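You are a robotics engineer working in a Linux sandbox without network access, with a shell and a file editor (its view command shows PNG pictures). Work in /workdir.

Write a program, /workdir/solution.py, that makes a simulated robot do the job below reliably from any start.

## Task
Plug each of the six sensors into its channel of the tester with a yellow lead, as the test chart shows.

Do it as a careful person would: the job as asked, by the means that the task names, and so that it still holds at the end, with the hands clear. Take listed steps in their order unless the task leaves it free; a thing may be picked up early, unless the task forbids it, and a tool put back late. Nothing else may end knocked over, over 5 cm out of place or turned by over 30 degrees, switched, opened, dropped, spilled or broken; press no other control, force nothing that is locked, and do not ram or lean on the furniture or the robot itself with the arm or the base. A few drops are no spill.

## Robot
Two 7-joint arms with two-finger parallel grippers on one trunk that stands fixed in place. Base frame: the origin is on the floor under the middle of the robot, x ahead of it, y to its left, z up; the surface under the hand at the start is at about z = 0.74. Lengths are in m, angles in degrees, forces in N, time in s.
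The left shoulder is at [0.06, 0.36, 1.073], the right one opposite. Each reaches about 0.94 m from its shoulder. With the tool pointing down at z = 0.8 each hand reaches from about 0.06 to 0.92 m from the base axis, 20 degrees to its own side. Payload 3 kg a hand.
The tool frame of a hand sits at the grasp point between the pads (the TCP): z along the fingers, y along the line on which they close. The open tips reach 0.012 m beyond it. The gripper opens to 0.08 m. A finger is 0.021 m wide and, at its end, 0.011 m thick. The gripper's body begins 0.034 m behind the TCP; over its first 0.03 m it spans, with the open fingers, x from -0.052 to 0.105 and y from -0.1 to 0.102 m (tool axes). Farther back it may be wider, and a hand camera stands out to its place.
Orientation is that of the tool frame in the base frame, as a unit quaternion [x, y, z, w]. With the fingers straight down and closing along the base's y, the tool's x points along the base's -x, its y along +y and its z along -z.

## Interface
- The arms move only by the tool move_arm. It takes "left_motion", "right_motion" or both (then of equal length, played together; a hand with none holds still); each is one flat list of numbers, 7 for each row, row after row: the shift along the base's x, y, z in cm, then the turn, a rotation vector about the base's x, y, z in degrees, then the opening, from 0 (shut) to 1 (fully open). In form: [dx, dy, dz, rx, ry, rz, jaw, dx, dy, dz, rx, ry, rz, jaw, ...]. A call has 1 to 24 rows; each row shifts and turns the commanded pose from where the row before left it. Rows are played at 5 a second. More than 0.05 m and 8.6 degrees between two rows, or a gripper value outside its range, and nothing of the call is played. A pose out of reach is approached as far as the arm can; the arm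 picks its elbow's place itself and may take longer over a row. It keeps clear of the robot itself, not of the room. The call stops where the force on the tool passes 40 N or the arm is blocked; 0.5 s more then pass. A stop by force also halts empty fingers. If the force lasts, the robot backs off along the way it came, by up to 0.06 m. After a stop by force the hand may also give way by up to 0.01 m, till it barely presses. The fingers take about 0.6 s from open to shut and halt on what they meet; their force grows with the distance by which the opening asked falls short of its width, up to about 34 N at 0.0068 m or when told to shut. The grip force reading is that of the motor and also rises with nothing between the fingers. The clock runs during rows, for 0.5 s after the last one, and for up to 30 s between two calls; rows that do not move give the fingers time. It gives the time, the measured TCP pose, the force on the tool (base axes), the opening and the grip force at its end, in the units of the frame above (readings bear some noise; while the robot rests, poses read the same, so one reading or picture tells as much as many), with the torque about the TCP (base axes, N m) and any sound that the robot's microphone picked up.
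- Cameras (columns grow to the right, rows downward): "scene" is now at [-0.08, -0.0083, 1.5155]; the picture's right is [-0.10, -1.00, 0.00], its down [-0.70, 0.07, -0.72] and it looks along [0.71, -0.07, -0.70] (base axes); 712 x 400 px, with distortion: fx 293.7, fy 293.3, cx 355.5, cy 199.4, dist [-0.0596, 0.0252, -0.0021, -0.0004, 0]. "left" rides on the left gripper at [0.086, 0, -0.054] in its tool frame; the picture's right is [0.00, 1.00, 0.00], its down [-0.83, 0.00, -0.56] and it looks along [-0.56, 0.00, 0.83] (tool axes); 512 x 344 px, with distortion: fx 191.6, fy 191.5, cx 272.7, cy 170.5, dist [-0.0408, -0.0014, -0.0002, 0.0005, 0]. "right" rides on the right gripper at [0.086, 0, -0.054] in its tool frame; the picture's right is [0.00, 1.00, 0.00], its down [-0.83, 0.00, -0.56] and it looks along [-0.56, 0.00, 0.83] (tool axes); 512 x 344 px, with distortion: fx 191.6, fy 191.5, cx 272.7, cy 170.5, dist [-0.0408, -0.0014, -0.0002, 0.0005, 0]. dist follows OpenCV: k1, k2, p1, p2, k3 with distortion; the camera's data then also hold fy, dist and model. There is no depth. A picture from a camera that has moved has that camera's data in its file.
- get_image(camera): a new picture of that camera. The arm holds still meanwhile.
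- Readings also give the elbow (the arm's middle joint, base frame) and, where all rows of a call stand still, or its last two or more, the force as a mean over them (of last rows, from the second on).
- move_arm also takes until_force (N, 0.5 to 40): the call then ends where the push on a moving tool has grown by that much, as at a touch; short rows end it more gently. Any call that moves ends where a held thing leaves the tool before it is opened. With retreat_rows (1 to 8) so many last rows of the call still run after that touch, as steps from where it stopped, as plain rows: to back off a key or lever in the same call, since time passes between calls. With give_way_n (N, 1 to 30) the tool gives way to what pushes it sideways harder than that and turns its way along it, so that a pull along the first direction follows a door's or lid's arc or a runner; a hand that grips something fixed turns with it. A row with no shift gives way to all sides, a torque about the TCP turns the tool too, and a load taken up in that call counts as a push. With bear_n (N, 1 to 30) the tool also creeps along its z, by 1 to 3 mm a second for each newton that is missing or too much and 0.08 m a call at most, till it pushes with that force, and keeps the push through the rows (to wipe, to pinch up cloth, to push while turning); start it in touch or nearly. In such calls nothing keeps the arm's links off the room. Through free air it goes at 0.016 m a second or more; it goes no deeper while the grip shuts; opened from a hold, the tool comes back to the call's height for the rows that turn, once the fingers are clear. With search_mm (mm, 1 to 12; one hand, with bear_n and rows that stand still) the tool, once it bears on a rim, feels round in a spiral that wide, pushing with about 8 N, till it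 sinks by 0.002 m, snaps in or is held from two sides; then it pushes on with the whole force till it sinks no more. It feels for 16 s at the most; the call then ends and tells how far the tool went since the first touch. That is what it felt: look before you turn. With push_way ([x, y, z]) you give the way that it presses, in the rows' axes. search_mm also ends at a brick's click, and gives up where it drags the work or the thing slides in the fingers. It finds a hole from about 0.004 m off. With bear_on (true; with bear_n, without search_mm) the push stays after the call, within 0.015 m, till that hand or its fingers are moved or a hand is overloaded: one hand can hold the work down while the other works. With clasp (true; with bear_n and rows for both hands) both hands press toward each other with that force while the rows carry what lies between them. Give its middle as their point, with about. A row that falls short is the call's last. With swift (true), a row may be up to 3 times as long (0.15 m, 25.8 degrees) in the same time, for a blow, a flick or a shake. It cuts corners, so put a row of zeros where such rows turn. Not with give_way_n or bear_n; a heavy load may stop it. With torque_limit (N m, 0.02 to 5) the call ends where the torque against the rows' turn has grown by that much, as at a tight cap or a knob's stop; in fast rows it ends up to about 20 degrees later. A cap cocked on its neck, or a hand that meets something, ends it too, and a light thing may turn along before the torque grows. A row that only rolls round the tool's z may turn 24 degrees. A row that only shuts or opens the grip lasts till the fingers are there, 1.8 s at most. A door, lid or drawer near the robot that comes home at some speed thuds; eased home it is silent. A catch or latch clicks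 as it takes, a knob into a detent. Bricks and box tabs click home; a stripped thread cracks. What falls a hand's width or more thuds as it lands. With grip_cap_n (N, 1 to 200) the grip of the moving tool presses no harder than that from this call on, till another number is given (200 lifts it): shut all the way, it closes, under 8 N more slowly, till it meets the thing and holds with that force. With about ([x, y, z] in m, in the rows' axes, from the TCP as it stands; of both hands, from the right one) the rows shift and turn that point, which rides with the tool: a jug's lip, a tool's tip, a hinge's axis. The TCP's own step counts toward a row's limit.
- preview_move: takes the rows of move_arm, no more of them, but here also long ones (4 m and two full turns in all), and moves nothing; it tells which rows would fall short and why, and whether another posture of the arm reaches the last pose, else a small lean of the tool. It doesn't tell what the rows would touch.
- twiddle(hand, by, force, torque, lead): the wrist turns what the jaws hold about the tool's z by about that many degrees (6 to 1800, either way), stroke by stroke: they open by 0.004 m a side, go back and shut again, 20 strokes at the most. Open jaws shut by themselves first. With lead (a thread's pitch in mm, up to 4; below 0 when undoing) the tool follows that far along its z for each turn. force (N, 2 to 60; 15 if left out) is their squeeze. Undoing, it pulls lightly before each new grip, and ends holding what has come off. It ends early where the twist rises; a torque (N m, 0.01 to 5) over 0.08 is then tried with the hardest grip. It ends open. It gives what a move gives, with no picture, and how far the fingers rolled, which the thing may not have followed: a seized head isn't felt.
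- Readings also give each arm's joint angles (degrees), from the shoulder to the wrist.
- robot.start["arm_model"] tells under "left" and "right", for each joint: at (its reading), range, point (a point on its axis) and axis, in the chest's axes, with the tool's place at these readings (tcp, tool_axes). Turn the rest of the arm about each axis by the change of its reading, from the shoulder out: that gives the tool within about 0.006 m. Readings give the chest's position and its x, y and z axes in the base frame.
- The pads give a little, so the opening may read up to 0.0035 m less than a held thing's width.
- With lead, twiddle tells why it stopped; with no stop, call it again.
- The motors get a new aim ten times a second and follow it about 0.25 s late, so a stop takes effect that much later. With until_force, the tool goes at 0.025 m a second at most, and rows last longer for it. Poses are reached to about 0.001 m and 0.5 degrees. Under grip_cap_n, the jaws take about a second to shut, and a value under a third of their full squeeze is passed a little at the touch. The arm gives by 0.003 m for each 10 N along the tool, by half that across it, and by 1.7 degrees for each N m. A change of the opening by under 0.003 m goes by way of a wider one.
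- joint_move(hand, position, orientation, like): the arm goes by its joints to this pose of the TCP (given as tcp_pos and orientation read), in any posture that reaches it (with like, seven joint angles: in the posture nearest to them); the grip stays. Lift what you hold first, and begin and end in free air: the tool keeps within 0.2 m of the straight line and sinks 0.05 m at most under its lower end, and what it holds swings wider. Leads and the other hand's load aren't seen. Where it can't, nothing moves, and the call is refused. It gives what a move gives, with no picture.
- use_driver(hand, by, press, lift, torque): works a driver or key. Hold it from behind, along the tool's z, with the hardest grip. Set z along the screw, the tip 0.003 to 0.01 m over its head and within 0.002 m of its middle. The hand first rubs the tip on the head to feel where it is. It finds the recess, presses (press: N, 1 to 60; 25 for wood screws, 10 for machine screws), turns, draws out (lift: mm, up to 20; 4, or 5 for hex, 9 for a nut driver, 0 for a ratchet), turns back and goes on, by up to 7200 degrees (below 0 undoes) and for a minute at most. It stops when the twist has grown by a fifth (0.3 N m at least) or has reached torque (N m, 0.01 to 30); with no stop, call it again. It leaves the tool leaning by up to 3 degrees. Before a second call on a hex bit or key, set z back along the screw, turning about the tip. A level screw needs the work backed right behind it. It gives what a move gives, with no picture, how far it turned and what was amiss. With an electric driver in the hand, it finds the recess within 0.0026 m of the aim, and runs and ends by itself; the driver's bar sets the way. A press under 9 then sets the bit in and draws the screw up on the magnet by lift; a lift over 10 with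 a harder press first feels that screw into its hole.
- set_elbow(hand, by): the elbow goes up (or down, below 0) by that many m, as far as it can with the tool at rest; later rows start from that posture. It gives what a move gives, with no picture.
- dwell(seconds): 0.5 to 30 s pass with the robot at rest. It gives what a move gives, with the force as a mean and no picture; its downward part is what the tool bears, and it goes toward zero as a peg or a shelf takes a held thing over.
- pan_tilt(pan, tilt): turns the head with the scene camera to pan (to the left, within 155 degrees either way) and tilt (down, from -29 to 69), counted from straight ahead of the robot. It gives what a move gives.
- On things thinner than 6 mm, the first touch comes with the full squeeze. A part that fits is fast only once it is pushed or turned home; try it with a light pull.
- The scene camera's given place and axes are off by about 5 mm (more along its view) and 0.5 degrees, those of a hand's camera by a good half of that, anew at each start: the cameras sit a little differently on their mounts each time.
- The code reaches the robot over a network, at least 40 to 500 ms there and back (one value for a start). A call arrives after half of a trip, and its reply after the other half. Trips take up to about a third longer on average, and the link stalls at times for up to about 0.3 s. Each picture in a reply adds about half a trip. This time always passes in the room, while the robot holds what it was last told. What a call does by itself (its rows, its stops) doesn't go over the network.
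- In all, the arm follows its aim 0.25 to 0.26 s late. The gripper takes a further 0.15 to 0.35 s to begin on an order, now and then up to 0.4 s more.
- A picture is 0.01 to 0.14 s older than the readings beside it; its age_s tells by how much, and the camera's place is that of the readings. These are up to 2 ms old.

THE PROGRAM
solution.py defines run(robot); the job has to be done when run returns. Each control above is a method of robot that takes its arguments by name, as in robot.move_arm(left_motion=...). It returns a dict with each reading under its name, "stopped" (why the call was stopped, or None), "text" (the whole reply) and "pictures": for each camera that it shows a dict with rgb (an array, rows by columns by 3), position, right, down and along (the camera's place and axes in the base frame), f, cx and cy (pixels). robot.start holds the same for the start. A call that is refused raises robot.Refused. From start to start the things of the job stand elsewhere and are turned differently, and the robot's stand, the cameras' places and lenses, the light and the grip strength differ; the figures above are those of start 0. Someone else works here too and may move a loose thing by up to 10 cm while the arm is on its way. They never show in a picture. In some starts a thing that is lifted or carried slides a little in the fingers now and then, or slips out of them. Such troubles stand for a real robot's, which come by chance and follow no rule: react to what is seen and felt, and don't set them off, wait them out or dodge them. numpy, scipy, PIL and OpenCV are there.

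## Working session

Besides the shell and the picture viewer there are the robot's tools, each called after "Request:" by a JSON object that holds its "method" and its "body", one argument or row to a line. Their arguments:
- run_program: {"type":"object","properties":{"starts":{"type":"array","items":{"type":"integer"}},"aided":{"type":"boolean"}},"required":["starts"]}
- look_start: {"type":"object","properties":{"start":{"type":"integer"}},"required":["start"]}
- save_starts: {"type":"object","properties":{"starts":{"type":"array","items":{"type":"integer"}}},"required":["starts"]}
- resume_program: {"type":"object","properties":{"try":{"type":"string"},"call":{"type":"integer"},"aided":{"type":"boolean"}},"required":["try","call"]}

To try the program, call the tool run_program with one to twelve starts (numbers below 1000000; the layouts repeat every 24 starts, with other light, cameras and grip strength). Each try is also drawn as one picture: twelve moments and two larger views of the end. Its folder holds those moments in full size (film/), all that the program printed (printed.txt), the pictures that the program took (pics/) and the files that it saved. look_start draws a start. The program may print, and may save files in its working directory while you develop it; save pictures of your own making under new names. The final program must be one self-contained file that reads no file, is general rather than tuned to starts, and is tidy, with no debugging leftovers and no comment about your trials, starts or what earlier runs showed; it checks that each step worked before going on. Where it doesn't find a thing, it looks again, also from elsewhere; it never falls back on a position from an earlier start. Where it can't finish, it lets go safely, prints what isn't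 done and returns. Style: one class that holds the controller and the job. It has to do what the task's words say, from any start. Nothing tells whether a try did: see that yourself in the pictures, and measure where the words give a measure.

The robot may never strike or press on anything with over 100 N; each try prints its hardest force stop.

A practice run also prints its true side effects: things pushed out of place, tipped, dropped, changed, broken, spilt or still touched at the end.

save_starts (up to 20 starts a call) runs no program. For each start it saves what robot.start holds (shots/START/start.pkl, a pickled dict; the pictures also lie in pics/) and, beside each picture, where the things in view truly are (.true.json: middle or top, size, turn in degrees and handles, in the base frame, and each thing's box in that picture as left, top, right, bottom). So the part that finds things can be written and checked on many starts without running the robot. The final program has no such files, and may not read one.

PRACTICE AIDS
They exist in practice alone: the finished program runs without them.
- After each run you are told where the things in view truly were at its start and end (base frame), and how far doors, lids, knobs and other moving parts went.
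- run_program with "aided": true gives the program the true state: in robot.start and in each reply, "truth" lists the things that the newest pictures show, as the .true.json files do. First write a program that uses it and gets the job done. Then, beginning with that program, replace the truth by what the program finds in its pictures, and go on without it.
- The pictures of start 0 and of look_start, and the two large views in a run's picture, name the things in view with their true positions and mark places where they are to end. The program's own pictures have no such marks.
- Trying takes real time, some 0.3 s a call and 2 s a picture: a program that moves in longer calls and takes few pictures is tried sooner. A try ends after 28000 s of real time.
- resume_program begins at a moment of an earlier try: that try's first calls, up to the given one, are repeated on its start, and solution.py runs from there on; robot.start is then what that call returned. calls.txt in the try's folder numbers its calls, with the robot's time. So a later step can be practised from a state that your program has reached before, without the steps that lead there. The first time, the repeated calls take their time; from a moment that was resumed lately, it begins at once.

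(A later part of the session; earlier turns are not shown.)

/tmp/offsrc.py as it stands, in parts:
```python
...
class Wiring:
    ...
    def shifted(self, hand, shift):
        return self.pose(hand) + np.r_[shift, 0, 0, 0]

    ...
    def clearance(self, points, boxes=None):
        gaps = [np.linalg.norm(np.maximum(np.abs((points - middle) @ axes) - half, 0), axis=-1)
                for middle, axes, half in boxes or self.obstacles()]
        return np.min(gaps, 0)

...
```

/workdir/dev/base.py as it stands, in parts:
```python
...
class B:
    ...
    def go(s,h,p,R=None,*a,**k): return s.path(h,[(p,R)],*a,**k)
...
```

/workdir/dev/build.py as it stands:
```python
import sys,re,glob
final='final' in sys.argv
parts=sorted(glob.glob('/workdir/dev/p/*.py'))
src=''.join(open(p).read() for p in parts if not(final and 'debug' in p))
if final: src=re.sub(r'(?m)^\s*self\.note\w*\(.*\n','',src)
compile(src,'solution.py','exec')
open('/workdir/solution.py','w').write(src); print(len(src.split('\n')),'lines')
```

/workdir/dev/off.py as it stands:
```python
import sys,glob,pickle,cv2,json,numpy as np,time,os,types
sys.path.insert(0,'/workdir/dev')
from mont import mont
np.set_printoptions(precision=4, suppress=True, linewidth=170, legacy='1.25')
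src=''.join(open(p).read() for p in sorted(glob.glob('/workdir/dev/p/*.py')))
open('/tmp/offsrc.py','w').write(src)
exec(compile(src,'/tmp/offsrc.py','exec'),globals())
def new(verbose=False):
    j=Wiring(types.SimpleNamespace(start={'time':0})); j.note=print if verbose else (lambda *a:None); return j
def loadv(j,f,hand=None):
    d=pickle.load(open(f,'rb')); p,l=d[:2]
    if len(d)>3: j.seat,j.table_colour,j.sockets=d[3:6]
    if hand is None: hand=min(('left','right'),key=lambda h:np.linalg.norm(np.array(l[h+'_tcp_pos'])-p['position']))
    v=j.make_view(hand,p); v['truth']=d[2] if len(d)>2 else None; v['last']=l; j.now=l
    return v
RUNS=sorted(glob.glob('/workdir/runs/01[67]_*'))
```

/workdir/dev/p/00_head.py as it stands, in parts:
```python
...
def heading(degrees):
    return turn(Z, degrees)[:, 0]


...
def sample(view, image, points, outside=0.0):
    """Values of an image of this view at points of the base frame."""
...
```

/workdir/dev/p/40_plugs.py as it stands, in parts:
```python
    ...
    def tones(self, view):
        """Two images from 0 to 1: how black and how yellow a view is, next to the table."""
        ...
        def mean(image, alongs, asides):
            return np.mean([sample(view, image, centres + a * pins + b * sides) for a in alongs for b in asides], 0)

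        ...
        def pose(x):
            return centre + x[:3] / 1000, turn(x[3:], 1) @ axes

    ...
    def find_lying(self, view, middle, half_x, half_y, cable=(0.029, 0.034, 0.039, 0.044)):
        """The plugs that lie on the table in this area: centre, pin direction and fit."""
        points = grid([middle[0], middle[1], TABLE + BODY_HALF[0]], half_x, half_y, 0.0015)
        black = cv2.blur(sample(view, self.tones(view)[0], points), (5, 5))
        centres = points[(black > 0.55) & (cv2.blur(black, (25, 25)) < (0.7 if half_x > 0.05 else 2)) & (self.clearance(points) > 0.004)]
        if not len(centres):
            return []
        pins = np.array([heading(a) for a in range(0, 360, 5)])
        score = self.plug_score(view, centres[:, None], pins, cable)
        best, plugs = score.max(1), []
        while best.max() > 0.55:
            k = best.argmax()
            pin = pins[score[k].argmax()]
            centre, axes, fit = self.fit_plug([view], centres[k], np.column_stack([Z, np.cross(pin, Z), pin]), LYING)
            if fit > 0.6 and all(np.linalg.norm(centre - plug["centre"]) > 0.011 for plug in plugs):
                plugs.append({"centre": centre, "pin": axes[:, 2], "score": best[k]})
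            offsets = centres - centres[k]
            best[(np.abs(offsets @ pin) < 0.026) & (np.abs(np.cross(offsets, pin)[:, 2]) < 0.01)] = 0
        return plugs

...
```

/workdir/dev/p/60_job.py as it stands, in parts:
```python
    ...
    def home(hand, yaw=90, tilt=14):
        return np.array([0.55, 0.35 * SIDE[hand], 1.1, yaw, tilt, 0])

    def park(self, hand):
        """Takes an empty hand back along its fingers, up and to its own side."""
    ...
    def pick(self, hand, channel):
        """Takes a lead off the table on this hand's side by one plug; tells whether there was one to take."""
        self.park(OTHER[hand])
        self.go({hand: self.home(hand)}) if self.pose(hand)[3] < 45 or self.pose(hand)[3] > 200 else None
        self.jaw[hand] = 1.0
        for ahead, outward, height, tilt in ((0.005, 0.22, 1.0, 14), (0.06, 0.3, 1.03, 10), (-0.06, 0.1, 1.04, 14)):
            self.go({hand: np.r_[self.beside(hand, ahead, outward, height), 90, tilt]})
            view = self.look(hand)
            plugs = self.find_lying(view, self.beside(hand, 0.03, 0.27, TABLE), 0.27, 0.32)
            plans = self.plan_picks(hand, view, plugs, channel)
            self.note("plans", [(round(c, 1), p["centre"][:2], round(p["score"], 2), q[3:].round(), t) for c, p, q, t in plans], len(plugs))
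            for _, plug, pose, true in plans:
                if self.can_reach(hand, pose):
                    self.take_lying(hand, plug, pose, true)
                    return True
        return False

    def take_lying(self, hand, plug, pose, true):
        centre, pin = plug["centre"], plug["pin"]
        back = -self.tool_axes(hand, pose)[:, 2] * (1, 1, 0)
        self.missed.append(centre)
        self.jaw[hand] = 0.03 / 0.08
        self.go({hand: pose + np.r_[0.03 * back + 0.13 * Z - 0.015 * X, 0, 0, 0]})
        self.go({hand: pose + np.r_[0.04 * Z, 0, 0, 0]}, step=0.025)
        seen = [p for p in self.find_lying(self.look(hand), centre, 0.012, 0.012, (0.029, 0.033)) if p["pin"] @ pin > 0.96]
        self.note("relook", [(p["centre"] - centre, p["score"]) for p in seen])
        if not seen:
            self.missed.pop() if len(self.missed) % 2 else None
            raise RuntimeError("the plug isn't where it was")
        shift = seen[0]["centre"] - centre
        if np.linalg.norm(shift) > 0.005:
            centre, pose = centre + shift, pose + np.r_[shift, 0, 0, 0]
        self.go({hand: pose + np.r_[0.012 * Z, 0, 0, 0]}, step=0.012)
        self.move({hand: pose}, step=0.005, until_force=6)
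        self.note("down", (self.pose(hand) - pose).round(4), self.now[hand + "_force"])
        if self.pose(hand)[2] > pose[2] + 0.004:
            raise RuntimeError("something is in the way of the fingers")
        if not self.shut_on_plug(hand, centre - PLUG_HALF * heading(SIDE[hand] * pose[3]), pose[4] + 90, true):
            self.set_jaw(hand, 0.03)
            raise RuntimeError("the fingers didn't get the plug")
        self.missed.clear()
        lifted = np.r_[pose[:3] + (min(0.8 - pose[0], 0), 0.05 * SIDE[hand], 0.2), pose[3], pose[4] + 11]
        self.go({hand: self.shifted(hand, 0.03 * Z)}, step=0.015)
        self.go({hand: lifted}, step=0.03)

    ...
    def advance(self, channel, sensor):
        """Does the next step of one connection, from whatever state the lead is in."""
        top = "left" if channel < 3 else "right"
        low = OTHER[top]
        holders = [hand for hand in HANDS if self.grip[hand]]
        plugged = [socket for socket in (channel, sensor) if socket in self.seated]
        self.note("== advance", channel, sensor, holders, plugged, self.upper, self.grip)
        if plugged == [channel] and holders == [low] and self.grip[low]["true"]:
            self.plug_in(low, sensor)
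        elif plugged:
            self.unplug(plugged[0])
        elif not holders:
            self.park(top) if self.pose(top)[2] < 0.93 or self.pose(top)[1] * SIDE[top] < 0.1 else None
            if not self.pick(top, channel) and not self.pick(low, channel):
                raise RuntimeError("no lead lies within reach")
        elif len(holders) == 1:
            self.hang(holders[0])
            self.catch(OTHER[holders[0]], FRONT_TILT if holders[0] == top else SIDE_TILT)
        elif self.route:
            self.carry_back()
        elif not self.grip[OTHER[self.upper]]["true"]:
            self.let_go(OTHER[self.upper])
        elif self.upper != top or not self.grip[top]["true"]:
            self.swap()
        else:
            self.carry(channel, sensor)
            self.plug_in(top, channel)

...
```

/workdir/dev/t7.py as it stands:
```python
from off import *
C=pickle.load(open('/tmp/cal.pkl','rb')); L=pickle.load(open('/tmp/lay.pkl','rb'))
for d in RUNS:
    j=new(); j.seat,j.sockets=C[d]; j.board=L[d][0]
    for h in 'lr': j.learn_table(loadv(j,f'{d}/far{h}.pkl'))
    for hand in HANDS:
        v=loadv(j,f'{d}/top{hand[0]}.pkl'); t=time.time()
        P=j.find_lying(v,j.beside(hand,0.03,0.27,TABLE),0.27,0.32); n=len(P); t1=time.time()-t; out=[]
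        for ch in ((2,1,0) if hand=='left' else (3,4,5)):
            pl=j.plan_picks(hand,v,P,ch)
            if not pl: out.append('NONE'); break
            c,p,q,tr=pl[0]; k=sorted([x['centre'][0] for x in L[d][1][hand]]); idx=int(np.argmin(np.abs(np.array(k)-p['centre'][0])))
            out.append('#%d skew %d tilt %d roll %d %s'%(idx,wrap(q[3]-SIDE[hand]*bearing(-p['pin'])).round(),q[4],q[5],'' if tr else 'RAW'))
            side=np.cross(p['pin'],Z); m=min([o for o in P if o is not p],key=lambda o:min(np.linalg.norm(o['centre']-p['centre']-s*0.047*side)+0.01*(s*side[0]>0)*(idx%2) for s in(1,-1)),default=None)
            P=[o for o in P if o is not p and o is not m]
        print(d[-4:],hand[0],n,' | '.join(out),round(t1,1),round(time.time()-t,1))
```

```bash
cd /workdir/dev; python3 - <<'E'
s=open('p/40_plugs.py').read()
s=s.replace('''        black = cv2.blur(sample(view, self.tones(view)[0], points), (5, 5))
        centres = points[(black > 0.55) & (cv2.blur(black, (25, 25)) < (0.7 if half_x > 0.05 else 2)) & (self.clearance(points) > 0.004)]
''','''        black = cv2.blur(sample(view, self.tones(view)[0], points), (5, 5))
        centres = points[(black > 0.55) & (self.clearance(points) > 0.004)]
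        around = sample(view, view["rgb"], centres[:, None] + 0.02 * np.array([heading(a) for a in range(0, 360, 20)]))
        around = around / self.table_colour[view["camera"]]
        centres = centres[((np.ptp(around, axis=-1) < 0.22 * around.max(-1)) & (around.max(-1) > 0.62)).mean(1) > 0.35]
''')
s=s.replace('''        centres = points[(black > 0.55) & (self.clearance(points) > 0.004)]
''','''        centres = points[(black > 0.55) & (self.clearance(points) > 0.004)]
        if not len(centres):
            return []
''')
open('p/40_plugs.py','w').write(s)
s=open('p/60_job.py').read()
s=s.replace("            self.missed.pop() if len(self.missed) % 2 else None\n","")
s=s.replace('''        self.go({hand: self.home(hand)}) if self.pose(hand)[3] < 45 or self.pose(hand)[3] > 200 else None
''','''        if not 45 < self.pose(hand)[3] < 135:
            self.park(hand)
            self.go({hand: self.home(hand)})
        elif self.pose(hand)[2] < 0.93:
            self.go({hand: self.shifted(hand, (-0.02, 0, 0.95 - self.pose(hand)[2]))}, step=0.03)
''')
s=s.replace('''            self.park(top) if self.pose(top)[2] < 0.93 or self.pose(top)[1] * SIDE[top] < 0.1 else None
''','')
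open('p/60_job.py','w').write(s)
E
python3 t7.py | awk '$3!=6'; python3 build.py
```

```text
1015 r 7 #1 skew 0 tilt -31 roll 0  | #3 skew 0 tilt -31 roll 0  | #4 skew 0 tilt -22 roll 0  2.6 2.9
1022 r 7 #0 skew 0 tilt -31 roll 0  | #3 skew 0 tilt -31 roll 0  | #5 skew 0 tilt -31 roll 0  2.5 2.8
1026 r 7 #1 skew 0 tilt -31 roll 0  | #3 skew 0 tilt -31 roll 0  | #5 skew 0 tilt -31 roll 0  2.3 2.6
1030 r 7 #1 skew 0 tilt -31 roll 0  | #2 skew 0 tilt -31 roll 0  | #4 skew 0 tilt -31 roll 0  1.8 1.9
981 lines
```

Request:
{"method": "run_program", "body": {
  "starts": [2016,2017,2018],
  "aided": true
}}

```text
start 2016: the program crashed; ended at 23 s after 14 calls; force stops 0; side effects: none; picture: runs/018_start2016/film.png
truly, at the start (base frame, m): test lead middle [0.631, 0.305, 0.745]; test plug middle [0.576, 0.197, 0.747], turned -12.0 degrees; test plug middle [0.623, 0.188, 0.747], turned 3.0 degrees; test lead middle [0.691, 0.323, 0.743]; test plug middle [0.705, 0.205, 0.747], turned 115.0 degrees; test plug middle [0.748, 0.218, 0.747], turned 81.0 degrees; test lead middle [0.838, 0.327, 0.743]; test plug middle [0.813, 0.21, 0.747], turned 96.0 degrees; test plug middle [0.861, 0.209, 0.747], turned 76.0 degrees; test lead middle [0.556, -0.323, 0.743]; test plug middle [0.569, -0.205, 0.747], turned -56.0 degrees; test plug middle [0.615, -0.22, 0.747], turned -95.0 degrees; test lead middle [0.739, -0.351, 0.743]; test plug middle [0.721, -0.233, 0.747], turned -87.0 degrees; test plug middle [0.769, -0.235, 0.747], turned -106.0 degrees; test lead middle [0.818, -0.364, 0.743]
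truly, at the end (base frame, m): test lead middle [0.631, 0.305, 0.745]; test plug middle [0.576, 0.197, 0.747], turned -12.0 degrees; test plug middle [0.623, 0.188, 0.747], turned 3.0 degrees; test lead middle [0.691, 0.323, 0.743]; test plug middle [0.705, 0.205, 0.747], turned 115.0 degrees; test plug middle [0.748, 0.218, 0.747], turned 81.0 degrees; test lead middle [0.838, 0.327, 0.743]; test plug middle [0.813, 0.21, 0.747], turned 96.0 degrees; test plug middle [0.861, 0.209, 0.747], turned 76.0 degrees; test lead middle [0.556, -0.323, 0.743]; test plug middle [0.569, -0.205, 0.747], turned -56.0 degrees; test plug middle [0.615, -0.22, 0.747], turned -95.0 degrees; test lead middle [0.739, -0.351, 0.743]; test plug middle [0.721, -0.233, 0.747], turned -87.0 degrees; test plug middle [0.769, -0.235, 0.747], turned -106.0 degrees; test lead middle [0.818, -0.364, 0.743]
Traceback (most recent call last):
  File "solution.py", line 980, in run
    Wiring(robot).run()
    ~~~~~~~~~~~~~~~~~^^
  File "solution.py", line 971, in run
    pairs = sorted(self.survey(), key=lambda pair: (abs(pair[0] - 2.5), -pair[0]))
                   ~~~~~~~~~~~^^
  File "solution.py", line 645, in survey
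    views += front + self.look_with_both(0.005, 0.22, 1.0, 90, 14)
                     ~~~~~~~~~~~~~~~~~~~^^^^^^^^^^^^^^^^^^^^^^^^^^
  File "solution.py", line 276, in look_with_both
    self.go({hand: np.r_[self.beside(hand, ahead, outward, height), yaw, tilt] for hand in HANDS})
    ~~~~~~~^^^^^^^^^^^^^^^^^^^^^^^^^^^^^^^^^^^^^^^^^^^^^^^^^^^^^^^^^^^^^^^^^^^^^^^^^^^^^^^^^^^^^^^
  File "solution.py", line 193, in go
    raise RuntimeError("an arm can't get to its place")
RuntimeError: an arm can't get to its place

start 2017: the program crashed; ended at 22 s after 14 calls; force stops 0; side effects: none; picture: runs/018_start2017/film.png
truly, at the start (base frame, m): test lead middle [0.719, 0.388, 0.743]; test plug middle [0.672, 0.278, 0.747], turned 97.0 degrees; test plug middle [0.719, 0.269, 0.747], turned -48.0 degrees; test lead middle [0.698, 0.297, 0.744]; test plug middle [0.667, 0.183, 0.747], turned 69.0 degrees; test plug middle [0.715, 0.181, 0.747], turned 91.0 degrees; test lead middle [0.841, 0.346, 0.743]; test plug middle [0.798, 0.234, 0.747], turned 87.0 degrees; test plug middle [0.845, 0.226, 0.747], turned 66.0 degrees; test lead middle [0.55, -0.361, 0.742]; test plug middle [0.578, -0.245, 0.747], turned -67.0 degrees; test plug middle [0.621, -0.265, 0.747], turned -47.0 degrees; test lead middle [0.679, -0.362, 0.743]; test plug middle [0.666, -0.244, 0.747], turned -89.0 degrees; test plug middle [0.714, -0.248, 0.747], turned -108.0 degrees; test lead middle [0.83, -0.391, 0.743]
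truly, at the end (base frame, m): test lead middle [0.719, 0.388, 0.743]; test plug middle [0.672, 0.278, 0.747], turned 97.0 degrees; test plug middle [0.719, 0.269, 0.747], turned -48.0 degrees; test lead middle [0.698, 0.297, 0.744]; test plug middle [0.667, 0.183, 0.747], turned 69.0 degrees; test plug middle [0.715, 0.181, 0.747], turned 91.0 degrees; test lead middle [0.841, 0.346, 0.743]; test plug middle [0.798, 0.234, 0.747], turned 87.0 degrees; test plug middle [0.845, 0.226, 0.747], turned 66.0 degrees; test lead middle [0.55, -0.361, 0.742]; test plug middle [0.578, -0.245, 0.747], turned -67.0 degrees; test plug middle [0.621, -0.265, 0.747], turned -47.0 degrees; test lead middle [0.679, -0.362, 0.743]; test plug middle [0.666, -0.244, 0.747], turned -89.0 degrees; test plug middle [0.714, -0.248, 0.747], turned -108.0 degrees; test lead middle [0.83, -0.391, 0.743]
Traceback (most recent call last):
  File "solution.py", line 980, in run
    Wiring(robot).run()
    ~~~~~~~~~~~~~~~~~^^
  File "solution.py", line 971, in run
    pairs = sorted(self.survey(), key=lambda pair: (abs(pair[0] - 2.5), -pair[0]))
                   ~~~~~~~~~~~^^
  File "solution.py", line 645, in survey
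    views += front + self.look_with_both(0.005, 0.22, 1.0, 90, 14)
                     ~~~~~~~~~~~~~~~~~~~^^^^^^^^^^^^^^^^^^^^^^^^^^
  File "solution.py", line 276, in look_with_both
    self.go({hand: np.r_[self.beside(hand, ahead, outward, height), yaw, tilt] for hand in HANDS})
    ~~~~~~~^^^^^^^^^^^^^^^^^^^^^^^^^^^^^^^^^^^^^^^^^^^^^^^^^^^^^^^^^^^^^^^^^^^^^^^^^^^^^^^^^^^^^^^
  File "solution.py", line 193, in go
    raise RuntimeError("an arm can't get to its place")
RuntimeError: an arm can't get to its place

start 2018: the program crashed; ended at 22 s after 14 calls; force stops 0; side effects: none; picture: runs/018_start2018/film.png
truly, at the start (base frame, m): test lead middle [0.569, 0.279, 0.743]; test plug middle [0.564, 0.159, 0.747], turned 105.0 degrees; test plug middle [0.611, 0.167, 0.747], turned 85.0 degrees; test lead middle [0.757, 0.339, 0.744]; test plug middle [0.69, 0.238, 0.747], turned 78.0 degrees; test plug middle [0.736, 0.223, 0.747], turned 68.0 degrees; test lead middle [0.781, 0.317, 0.744]; test plug middle [0.811, 0.198, 0.747], turned 9.0 degrees; test plug middle [0.855, 0.227, 0.747], turned 41.0 degrees; test lead middle [0.646, -0.394, 0.743]; test plug middle [0.592, -0.287, 0.747], turned -67.0 degrees; test plug middle [0.638, -0.274, 0.747], turned -90.0 degrees; test lead middle [0.72, -0.363, 0.743]; test plug middle [0.697, -0.241, 0.747], turned -62.0 degrees; test plug middle [0.746, -0.252, 0.747], turned -109.0 degrees; test lead middle [0.801, -0.381, 0.743]
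truly, at the end (base frame, m): test lead middle [0.569, 0.279, 0.743]; test plug middle [0.564, 0.159, 0.747], turned 105.0 degrees; test plug middle [0.611, 0.167, 0.747], turned 85.0 degrees; test lead middle [0.757, 0.339, 0.744]; test plug middle [0.69, 0.238, 0.747], turned 78.0 degrees; test plug middle [0.736, 0.223, 0.747], turned 68.0 degrees; test lead middle [0.781, 0.317, 0.744]; test plug middle [0.811, 0.198, 0.747], turned 9.0 degrees; test plug middle [0.855, 0.227, 0.747], turned 41.0 degrees; test lead middle [0.646, -0.394, 0.743]; test plug middle [0.592, -0.287, 0.747], turned -67.0 degrees; test plug middle [0.638, -0.274, 0.747], turned -90.0 degrees; test lead middle [0.72, -0.363, 0.743]; test plug middle [0.697, -0.241, 0.747], turned -62.0 degrees; test plug middle [0.746, -0.252, 0.747], turned -109.0 degrees; test lead middle [0.801, -0.381, 0.743]
Traceback (most recent call last):
  File "solution.py", line 980, in run
    Wiring(robot).run()
    ~~~~~~~~~~~~~~~~~^^
  File "solution.py", line 971, in run
    pairs = sorted(self.survey(), key=lambda pair: (abs(pair[0] - 2.5), -pair[0]))
                   ~~~~~~~~~~~^^
  File "solution.py", line 645, in survey
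    views += front + self.look_with_both(0.005, 0.22, 1.0, 90, 14)
                     ~~~~~~~~~~~~~~~~~~~^^^^^^^^^^^^^^^^^^^^^^^^^^
  File "solution.py", line 276, in look_with_both
    self.go({hand: np.r_[self.beside(hand, ahead, outward, height), yaw, tilt] for hand in HANDS})
    ~~~~~~~^^^^^^^^^^^^^^^^^^^^^^^^^^^^^^^^^^^^^^^^^^^^^^^^^^^^^^^^^^^^^^^^^^^^^^^^^^^^^^^^^^^^^^^
  File "solution.py", line 193, in go
    raise RuntimeError("an arm can't get to its place")
RuntimeError: an arm can't get to its place
```

```bash
cd /workdir; ls; ls runs | tail -5; cat runs/018_start2016/log.txt; cat runs/018_start2016/calls.txt | cut -c1-300
```

```text
MUJOCO_LOG.TXT
dev
pics
runs
shots
solution.py
start0
v
017_start1030
017_start1031
018_start2016
018_start2017
018_start2018
   8.9    moved {'l': [0.55, 0.349, 1.099, 0.305, 50.055, 0.111], 'r': [0.551, -0.35, 1.1, -0.256, 49.798, 0.007]} [[-0.0, -1.0, -1.0], [1.0, -1.0, -0.0]]
  11.3    moved {'l': [0.56, 0.149, 1.021, -0.055, 50.054, 0.152], 'r': [0.558, -0.148, 1.021, 0.256, 50.158, -0.007]} [[0.0, -1.0, 1.0], [-2.0, 2.0, 1.0]]
  11.3   pic 0 left []
  11.3   pic 1 right []
  13.4    moved {'l': [0.587, 0.093, 0.899, -0.379, 65.76, -0.164], 'r': [0.588, -0.159, 0.899, -0.062, 66.014, 0.096]} [[1.0, 0.0, -1.0], [2.0, -2.0, -1.0]]
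  13.4   pic 2 left []
  13.4   pic 3 right []
  16.0    moved {'l': [0.766, 0.092, 0.98, 0.234, 78.143, 0.106], 'r': [0.766, -0.158, 0.981, 0.161, 78.071, -0.017]} [[-1.0, -0.0, 0.0], [-0.0, -1.0, 1.0]]
  16.0   pic 4 left []
  16.0   pic 5 right []
  19.6    moved {'l': [0.549, 0.351, 1.1, -0.145, 49.799, -0.312], 'r': [0.55, -0.349, 1.1, -0.048, 49.902, 0.104]} [[-1.0, 1.0, -0.0], [0.0, 1.0, 0.0]]
  22.0   >> left hand out of reach, approached as far as the arm can: row 8 (row 8: joint 5, 6 at its end (1 is at the shoulder); short by 0.016 m and 6.0 degrees) | right hand out of reach, approached as far as the arm can: row 8 (row 8: joint 5, 6 at its end (1 is at the shoulder); short by 0.012 m and 5.0 degrees)
  22.0    moved {'l': [0.6, 0.305, 1.071, 25.831, 39.996, -0.308], 'r': [0.602, -0.321, 1.07, 26.175, 39.488, -0.061]} [[-126.0, 117.0, 71.0], [-124.0, -69.0, 70.0]]
  23.0   >> left hand out of reach, approached as far as the arm can: row 2 (row 2: joint 5, 6 at its end (1 is at the shoulder); short by 0.004 m and 1.0 degrees) | right hand out of reach, approached as far as the arm can: row 2 (row 2: joint 5, 6 at its end (1 is at the shoulder); short by 0.003 m and 1.0 degrees)
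  23.0    moved {'l': [0.6, 0.303, 1.07, 26.352, 39.859, -0.588], 'r': [0.602, -0.321, 1.07, 26.659, 39.327, 0.321]} [[-126.0, 116.0, 70.0], [-124.0, -69.0, 70.0]]
1 4.5 s move_arm
2 8.9 s move_arm
3 11.3 s move_arm
4 11.4 s get_image
5 11.5 s get_image
6 13.4 s move_arm
7 13.5 s get_image
8 13.7 s get_image
9 16.0 s move_arm
10 16.1 s get_image
11 16.3 s get_image
12 19.6 s move_arm
13 22.0 s move_arm
14 23.0 s move_arm
```

```bash
cd /workdir/dev/p; wc -l *; cat 00_head.py 05_control.py 08_debug.py 10_view.py
```

```text
  112 00_head.py
  116 05_control.py
   27 08_debug.py
   23 10_view.py
   80 20_sockets.py
   93 30_chart.py
  118 40_plugs.py
   38 50_room.py
  373 60_job.py
  980 total
"""Wires six sensors to the channels of a tester, as the test chart shows.

For each lead one hand lifts a plug off the table, the other hand takes the plug that then hangs
below it, and the two plug their ends into the channel and the sensor.
"""
import itertools

import cv2
import numpy as np
from scipy import ndimage
from scipy.optimize import least_squares, linear_sum_assignment
from scipy.spatial.transform import Rotation

HANDS = ("left", "right")
OTHER = {"left": "right", "right": "left"}
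SIDE = {"left": 1, "right": -1}
X, Y, Z = np.eye(3)
FLIP = np.diag([1.0, -1, -1])

# Sizes of the parts (m).
TABLE = 0.74
SOCKET_HEIGHT = 0.061
PITCH = 0.048
PLUG_HALF = 0.025
BODY_HALF = np.array([0.0065, 0.0065, 0.013])
LEAD_LENGTH = 0.39

# Leeway of a plug's fitted pose along and about the base's axes (mm, degrees).
LYING = (9, 9, 0.01, 0.01, 0.01, 20)
HANGING = (9, 9, 9, 1, 1, 40)

# Tilts of a hand that holds a plug upright: at the tester and at the sensors.
SIDE_TILT = 59
FRONT_TILT = 66

HUES = {"red": 0, "yellow": 44, "green": 135, "blue": 220, "purple": 280}


def unit(v):
    v = np.asarray(v, float)
    return v / np.linalg.norm(v, axis=-1, keepdims=True)


def turn(axis, degrees):
    return Rotation.from_rotvec(np.asarray(axis, float) * degrees, degrees=True).as_matrix()


def heading(degrees):
    return turn(Z, degrees)[:, 0]


def bearing(v):
    return np.degrees(np.arctan2(v[1], v[0]))


def wrap(degrees, period=360):
    return (degrees + period / 2) % period - period / 2


def to_pixels(view, points):
    """Columns and rows at which a view shows points of the base frame."""
    c = (np.asarray(points, float) - view["place"]) @ view["axes"]
    depth = np.maximum(c[..., 2], 1e-3)
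    x, y = c[..., 0] / depth, c[..., 1] / depth
    k1, k2, p1, p2, k3 = view["dist"]
    r = np.minimum(x * x + y * y, 4.0)
    gain = 1 + r * (k1 + r * (k2 + r * k3))
    u = view["f"] * (x * gain + 2 * p1 * x * y + p2 * (r + 2 * x * x)) + view["cx"]
    v = view["fy"] * (y * gain + p1 * (r + 2 * y * y) + 2 * p2 * x * y) + view["cy"]
    return np.stack([u, v], -1)


def to_rays(view, pixels):
    matrix = np.array([[view["f"], 0, view["cx"]], [0, view["fy"], view["cy"]], [0, 0, 1]])
    flat = cv2.undistortPointsIter(np.asarray(pixels, float).reshape(-1, 1, 2), matrix, np.asarray(view["dist"], float),
                                   None, None, (3, 30, 1e-9)).reshape(-1, 2)
    return unit(np.c_[flat, np.ones(len(flat))] @ view["axes"].T)


def sample(view, image, points, outside=0.0):
    """Values of an image of this view at points of the base frame."""
    pixels = to_pixels(view, points).astype(np.float32)
    shape = pixels.shape[:-1]
    pixels = pixels.reshape(-1, 2)
    count = len(pixels)
    pixels = np.resize(pixels, (-(-count // 512), 512, 2))
    values = cv2.remap(image, pixels, None, cv2.INTER_LINEAR, borderValue=(outside,) * 3)
    return values.reshape(-1, *image.shape[2:])[:count].reshape(*shape, *image.shape[2:])


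def grid(middle, half_rows, half_columns, step, down=-X, right=-Y):
    """Points of a plane, laid out as a picture; level planes have ahead at the top."""
    rows, columns = (np.arange(-round(h / step), round(h / step) + 1) * step for h in (half_rows, half_columns))
    return np.asarray(middle) + rows[:, None, None] * down + columns[None, :, None] * right


def match(image, template):
    pad = template.shape[0] // 2
    image = cv2.copyMakeBorder(image.astype(np.float32), pad, pad, pad, pad, cv2.BORDER_REPLICATE)
    return cv2.matchTemplate(image, template.astype(np.float32), cv2.TM_CCOEFF_NORMED)


def peaks(score, spacing, floor):
    rows, columns = np.nonzero((score == ndimage.maximum_filter(score, spacing)) & (score > floor))
    return sorted(zip(rows, columns), key=lambda at: -score[at])


def colour_name(rgb):
    hue, saturation, _ = cv2.cvtColor(np.float32([[rgb]]), cv2.COLOR_RGB2HSV)[0, 0]
    return "white" if saturation < 0.3 else min(HUES, key=lambda name: abs(wrap(hue - HUES[name])))


class Wiring:
    """The controller and the job.

    A pose is x, y, z, yaw, tilt and roll. At yaw 0 the hand's camera is ahead of the fingers, and yaw turns it toward
    the hand's own side; tilt swings the fingers from straight down toward the camera's side. Sockets 0 to 5 are the
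    tester's and 6 to 11 the sensors', each from left to right. A step that fails raises RuntimeError.
    """

    def __init__(self, robot):
        self.robot = robot
        self.now = robot.start
        self.jaw = dict.fromkeys(HANDS, 1.0)
        self.grip = dict.fromkeys(HANDS)
        self.seat = {hand: np.zeros(6) for hand in HANDS}
        self.table_colour = {}
        self.sockets = self.board = self.upper = None
        self.seated = {}
        self.route = []
        self.missed = []
        self.heard = []

    # ---- Arms

    def pose(self, hand):
        axes = Rotation.from_quat(self.now[hand + "_orientation"]).as_matrix()
        yaw, roll, tilt = Rotation.from_matrix(axes @ FLIP).as_euler("ZXY", degrees=True)
        return np.r_[self.now[hand + "_tcp_pos"], wrap(SIDE[hand] * yaw - 118) + 118, -tilt, roll]

    @staticmethod
    def tool_axes(hand, pose):
        return Rotation.from_euler("ZXY", (SIDE[hand] * pose[3], pose[5], -pose[4]), degrees=True).as_matrix() @ FLIP

    def width(self, hand):
        return self.now[hand + "_gripper_width"]

    def take_reply(self, reply):
        """Keeps the readings and sounds of a reply and checks that the held plugs are still there."""
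        self.now = {**self.now, **reply}
        self.note_reply(reply)
        for line in reply["text"].splitlines():
            if line.startswith("heard:"):
                self.heard += line[6:].replace(",", " ").split()
        stopped = reply.get("stopped") or ""
        lost = [hand for hand in HANDS if self.grip[hand]
                and (self.width(hand) < 0.0008 or "left the tool" in stopped and f"{hand} hand" in stopped)]
        for hand in HANDS:
            if hand in lost:
                self.grip[hand] = None
            elif self.grip[hand] and self.width(hand) < 0.0095:
                self.grip[hand]["true"] = False
        if lost:
            raise RuntimeError(f"a plug slipped out of the {lost[0]} hand")

    def play(self, rows, **options):
        motions = {hand + "_motion": [float(value) for row in rows[hand] for value in (*row, self.jaw[hand])] for hand in rows}
        self.take_reply(self.robot.move_arm(**motions, **options))

    def rows_along(self, hand, poses):
        axes = [self.tool_axes(hand, pose) for pose in poses]
        return [np.r_[100 * (poses[k + 1][:3] - poses[k][:3]), Rotation.from_matrix(axes[k + 1] @ axes[k].T).as_rotvec(degrees=True)]
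                for k in range(len(poses) - 1)]

    def move(self, goals, step=0.045, least=1, **options):
        """Takes the hands smoothly to their poses in at least so many rows; tells whether they got there."""
        starts = {hand: self.pose(hand) for hand in goals}
        ways = {hand: np.r_[goal, np.zeros(6 - len(goal))] - starts[hand] for hand, goal in goals.items()}
        count = 1.6 * max(max(np.linalg.norm(way[:3]) / step, np.linalg.norm(way[3:]) / 8) for way in ways.values())
        calls = int(count // 24) + 1
        ease = 0.5 - 0.5 * np.cos(np.linspace(0, np.pi, max(int(count / calls) + 1, least) + 1))
        for call in range(calls):
            shares = (call + ease[:, None]) / calls
            self.play({hand: self.rows_along(hand, starts[hand] + shares * ways[hand]) for hand in goals}, **options)
            if self.now["stopped"]:
                return False
        errors = [self.pose(hand) - starts[hand] - ways[hand] for hand in goals]
        self.note("   moved", {h[0]: np.round(self.pose(h), 3).tolist() for h in goals}, [np.round(e[:3] * 1000).tolist() for e in errors])
        return all(np.linalg.norm(error[:3]) < 0.02 and np.linalg.norm(error[3:]) < 6 for error in errors)

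    def go(self, goals, **options):
        if not self.move(goals, **options) and not self.move(goals, **{**options, "step": 0.015}):
            raise RuntimeError("an arm can't get to its place")

    def settle(self, hand, goal):
        """Takes out what is left of the way to a pose."""
        for _ in range(2):
            if np.linalg.norm(self.pose(hand)[:3] - goal[:3]) > 0.001:
                self.move({hand: goal}, step=0.005, least=2)

    def shifted(self, hand, shift):
        return self.pose(hand) + np.r_[shift, 0, 0, 0]

    def hold_still(self, hand, rows, **options):
        self.play({hand: np.zeros((rows, 6))}, **options)

    def set_jaw(self, hand, opening):
        self.grip[hand] = None
        self.jaw[hand] = opening / 0.08
        self.hold_still(hand, 2)

    def shut_on_plug(self, hand, tip, tilt, true=True):
        """Shuts the fingers on a plug whose pin ends at tip and stands upright at that tilt of the hand."""
        self.set_jaw(hand, 0)
        self.hold_still(hand, 1)
        self.note("shut", hand, self.width(hand), self.now[hand + "_finger_force"])
        if not 0.0105 < self.width(hand) < 0.0148:
            return False
        pose = self.pose(hand)
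        self.grip[hand] = {"tip": (tip - pose[:3]) @ self.tool_axes(hand, pose) * (1, 0, 1), "tilt": tilt, "true": true}
        return True

    def can_reach(self, hand, goal):
        rows = self.rows_along(hand, np.linspace(self.pose(hand), goal, 7))
        reply = self.robot.preview_move(**{hand + "_motion": [float(value) for row in rows for value in (*row, self.jaw[hand])]})
        self.note("preview", reply["text"][:200])
        return "fall short" not in reply["text"]

    def note(self, *a):
        if not hasattr(self, "logf"):
            self.logf = open("log.txt", "w"); self.npic = 0; self.ncall = 0
            np.set_printoptions(precision=4, suppress=True, linewidth=200, legacy="1.25")
        print("%6.1f" % self.now["time"], *a, file=self.logf, flush=True)
        if str(a[0]).startswith("!!"): print("%.0f" % self.now["time"], *a)

    def note_reply(self, reply):
        extra = [l for l in reply["text"].split("\n") if not l.startswith(("left_", "right_", "time", "chest", "head", "left joints", "right joints", "stops so far"))]
        if extra and not reply.get("pictures"): self.note("  >>", " | ".join(extra)[:330])

    def note_look(self, camera, reply):
        import pickle
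        self.note("  pic", getattr(self, "npic", 0), camera, [(t["centre"], t["yaw"], t["tilt"]) for t in reply.get("truth") or [] if t["name"] == "test plug" and t["centre"][2] > 0.85])
        pickle.dump((reply["pictures"][camera], {k: v for k, v in self.now.items() if k not in ("pictures", "truth")}, reply.get("truth"), dict(self.seat), dict(self.table_colour), self.sockets), open("p%03d.pkl" % self.npic, "wb"))
        self.npic += 1
        self.truth = reply.get("truth")

    def note_held(self, hand):
        if not self.robot.start.get("truth"): return
        self.look(hand)
        pose = self.pose(hand); R = self.tool_axes(hand, pose); g = self.grip[hand]
        up = np.array([np.sin(np.radians(g["tilt"])), 0, -np.cos(np.radians(g["tilt"]))])
        mine = pose[:3] + R @ (g["tip"] + 0.025 * up)
        t = min([t for t in self.truth if t["name"] == "test plug"], key=lambda t: np.linalg.norm(t["centre"] - mine), default=None)
        if t: self.note("HELD", hand, "true-mine", ((t["centre"] - mine) * 1000).round(1), "tilt", t["tilt"], "yaw", t["yaw"])

    # ---- Pictures

    def placed(self, view):
        """Sets a view's place and axes from its given ones and the camera's fitted seat (mm, degrees)."""
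        seat = self.seat.get(view["camera"], np.zeros(6))
        given = np.column_stack([view["right"], view["down"], view["along"]])
        view["place"] = view["position"] + given @ seat[:3] / 1000
        view["axes"] = given @ turn(seat[3:], 1)
        return view

    def make_view(self, camera, picture):
        return self.placed({**picture, "camera": camera, "rgb": np.float32(picture["rgb"])})

    def look(self, camera):
        reply = self.robot.get_image(camera=camera)
        self.note_look(camera, reply)
        self.take_reply(reply)
        return self.make_view(camera, reply["pictures"][camera])

    def look_with_both(self, ahead, outward, height, yaw, tilt):
        self.go({hand: np.r_[self.beside(hand, ahead, outward, height), yaw, tilt] for hand in HANDS})
        return [self.look(hand) for hand in HANDS]
```

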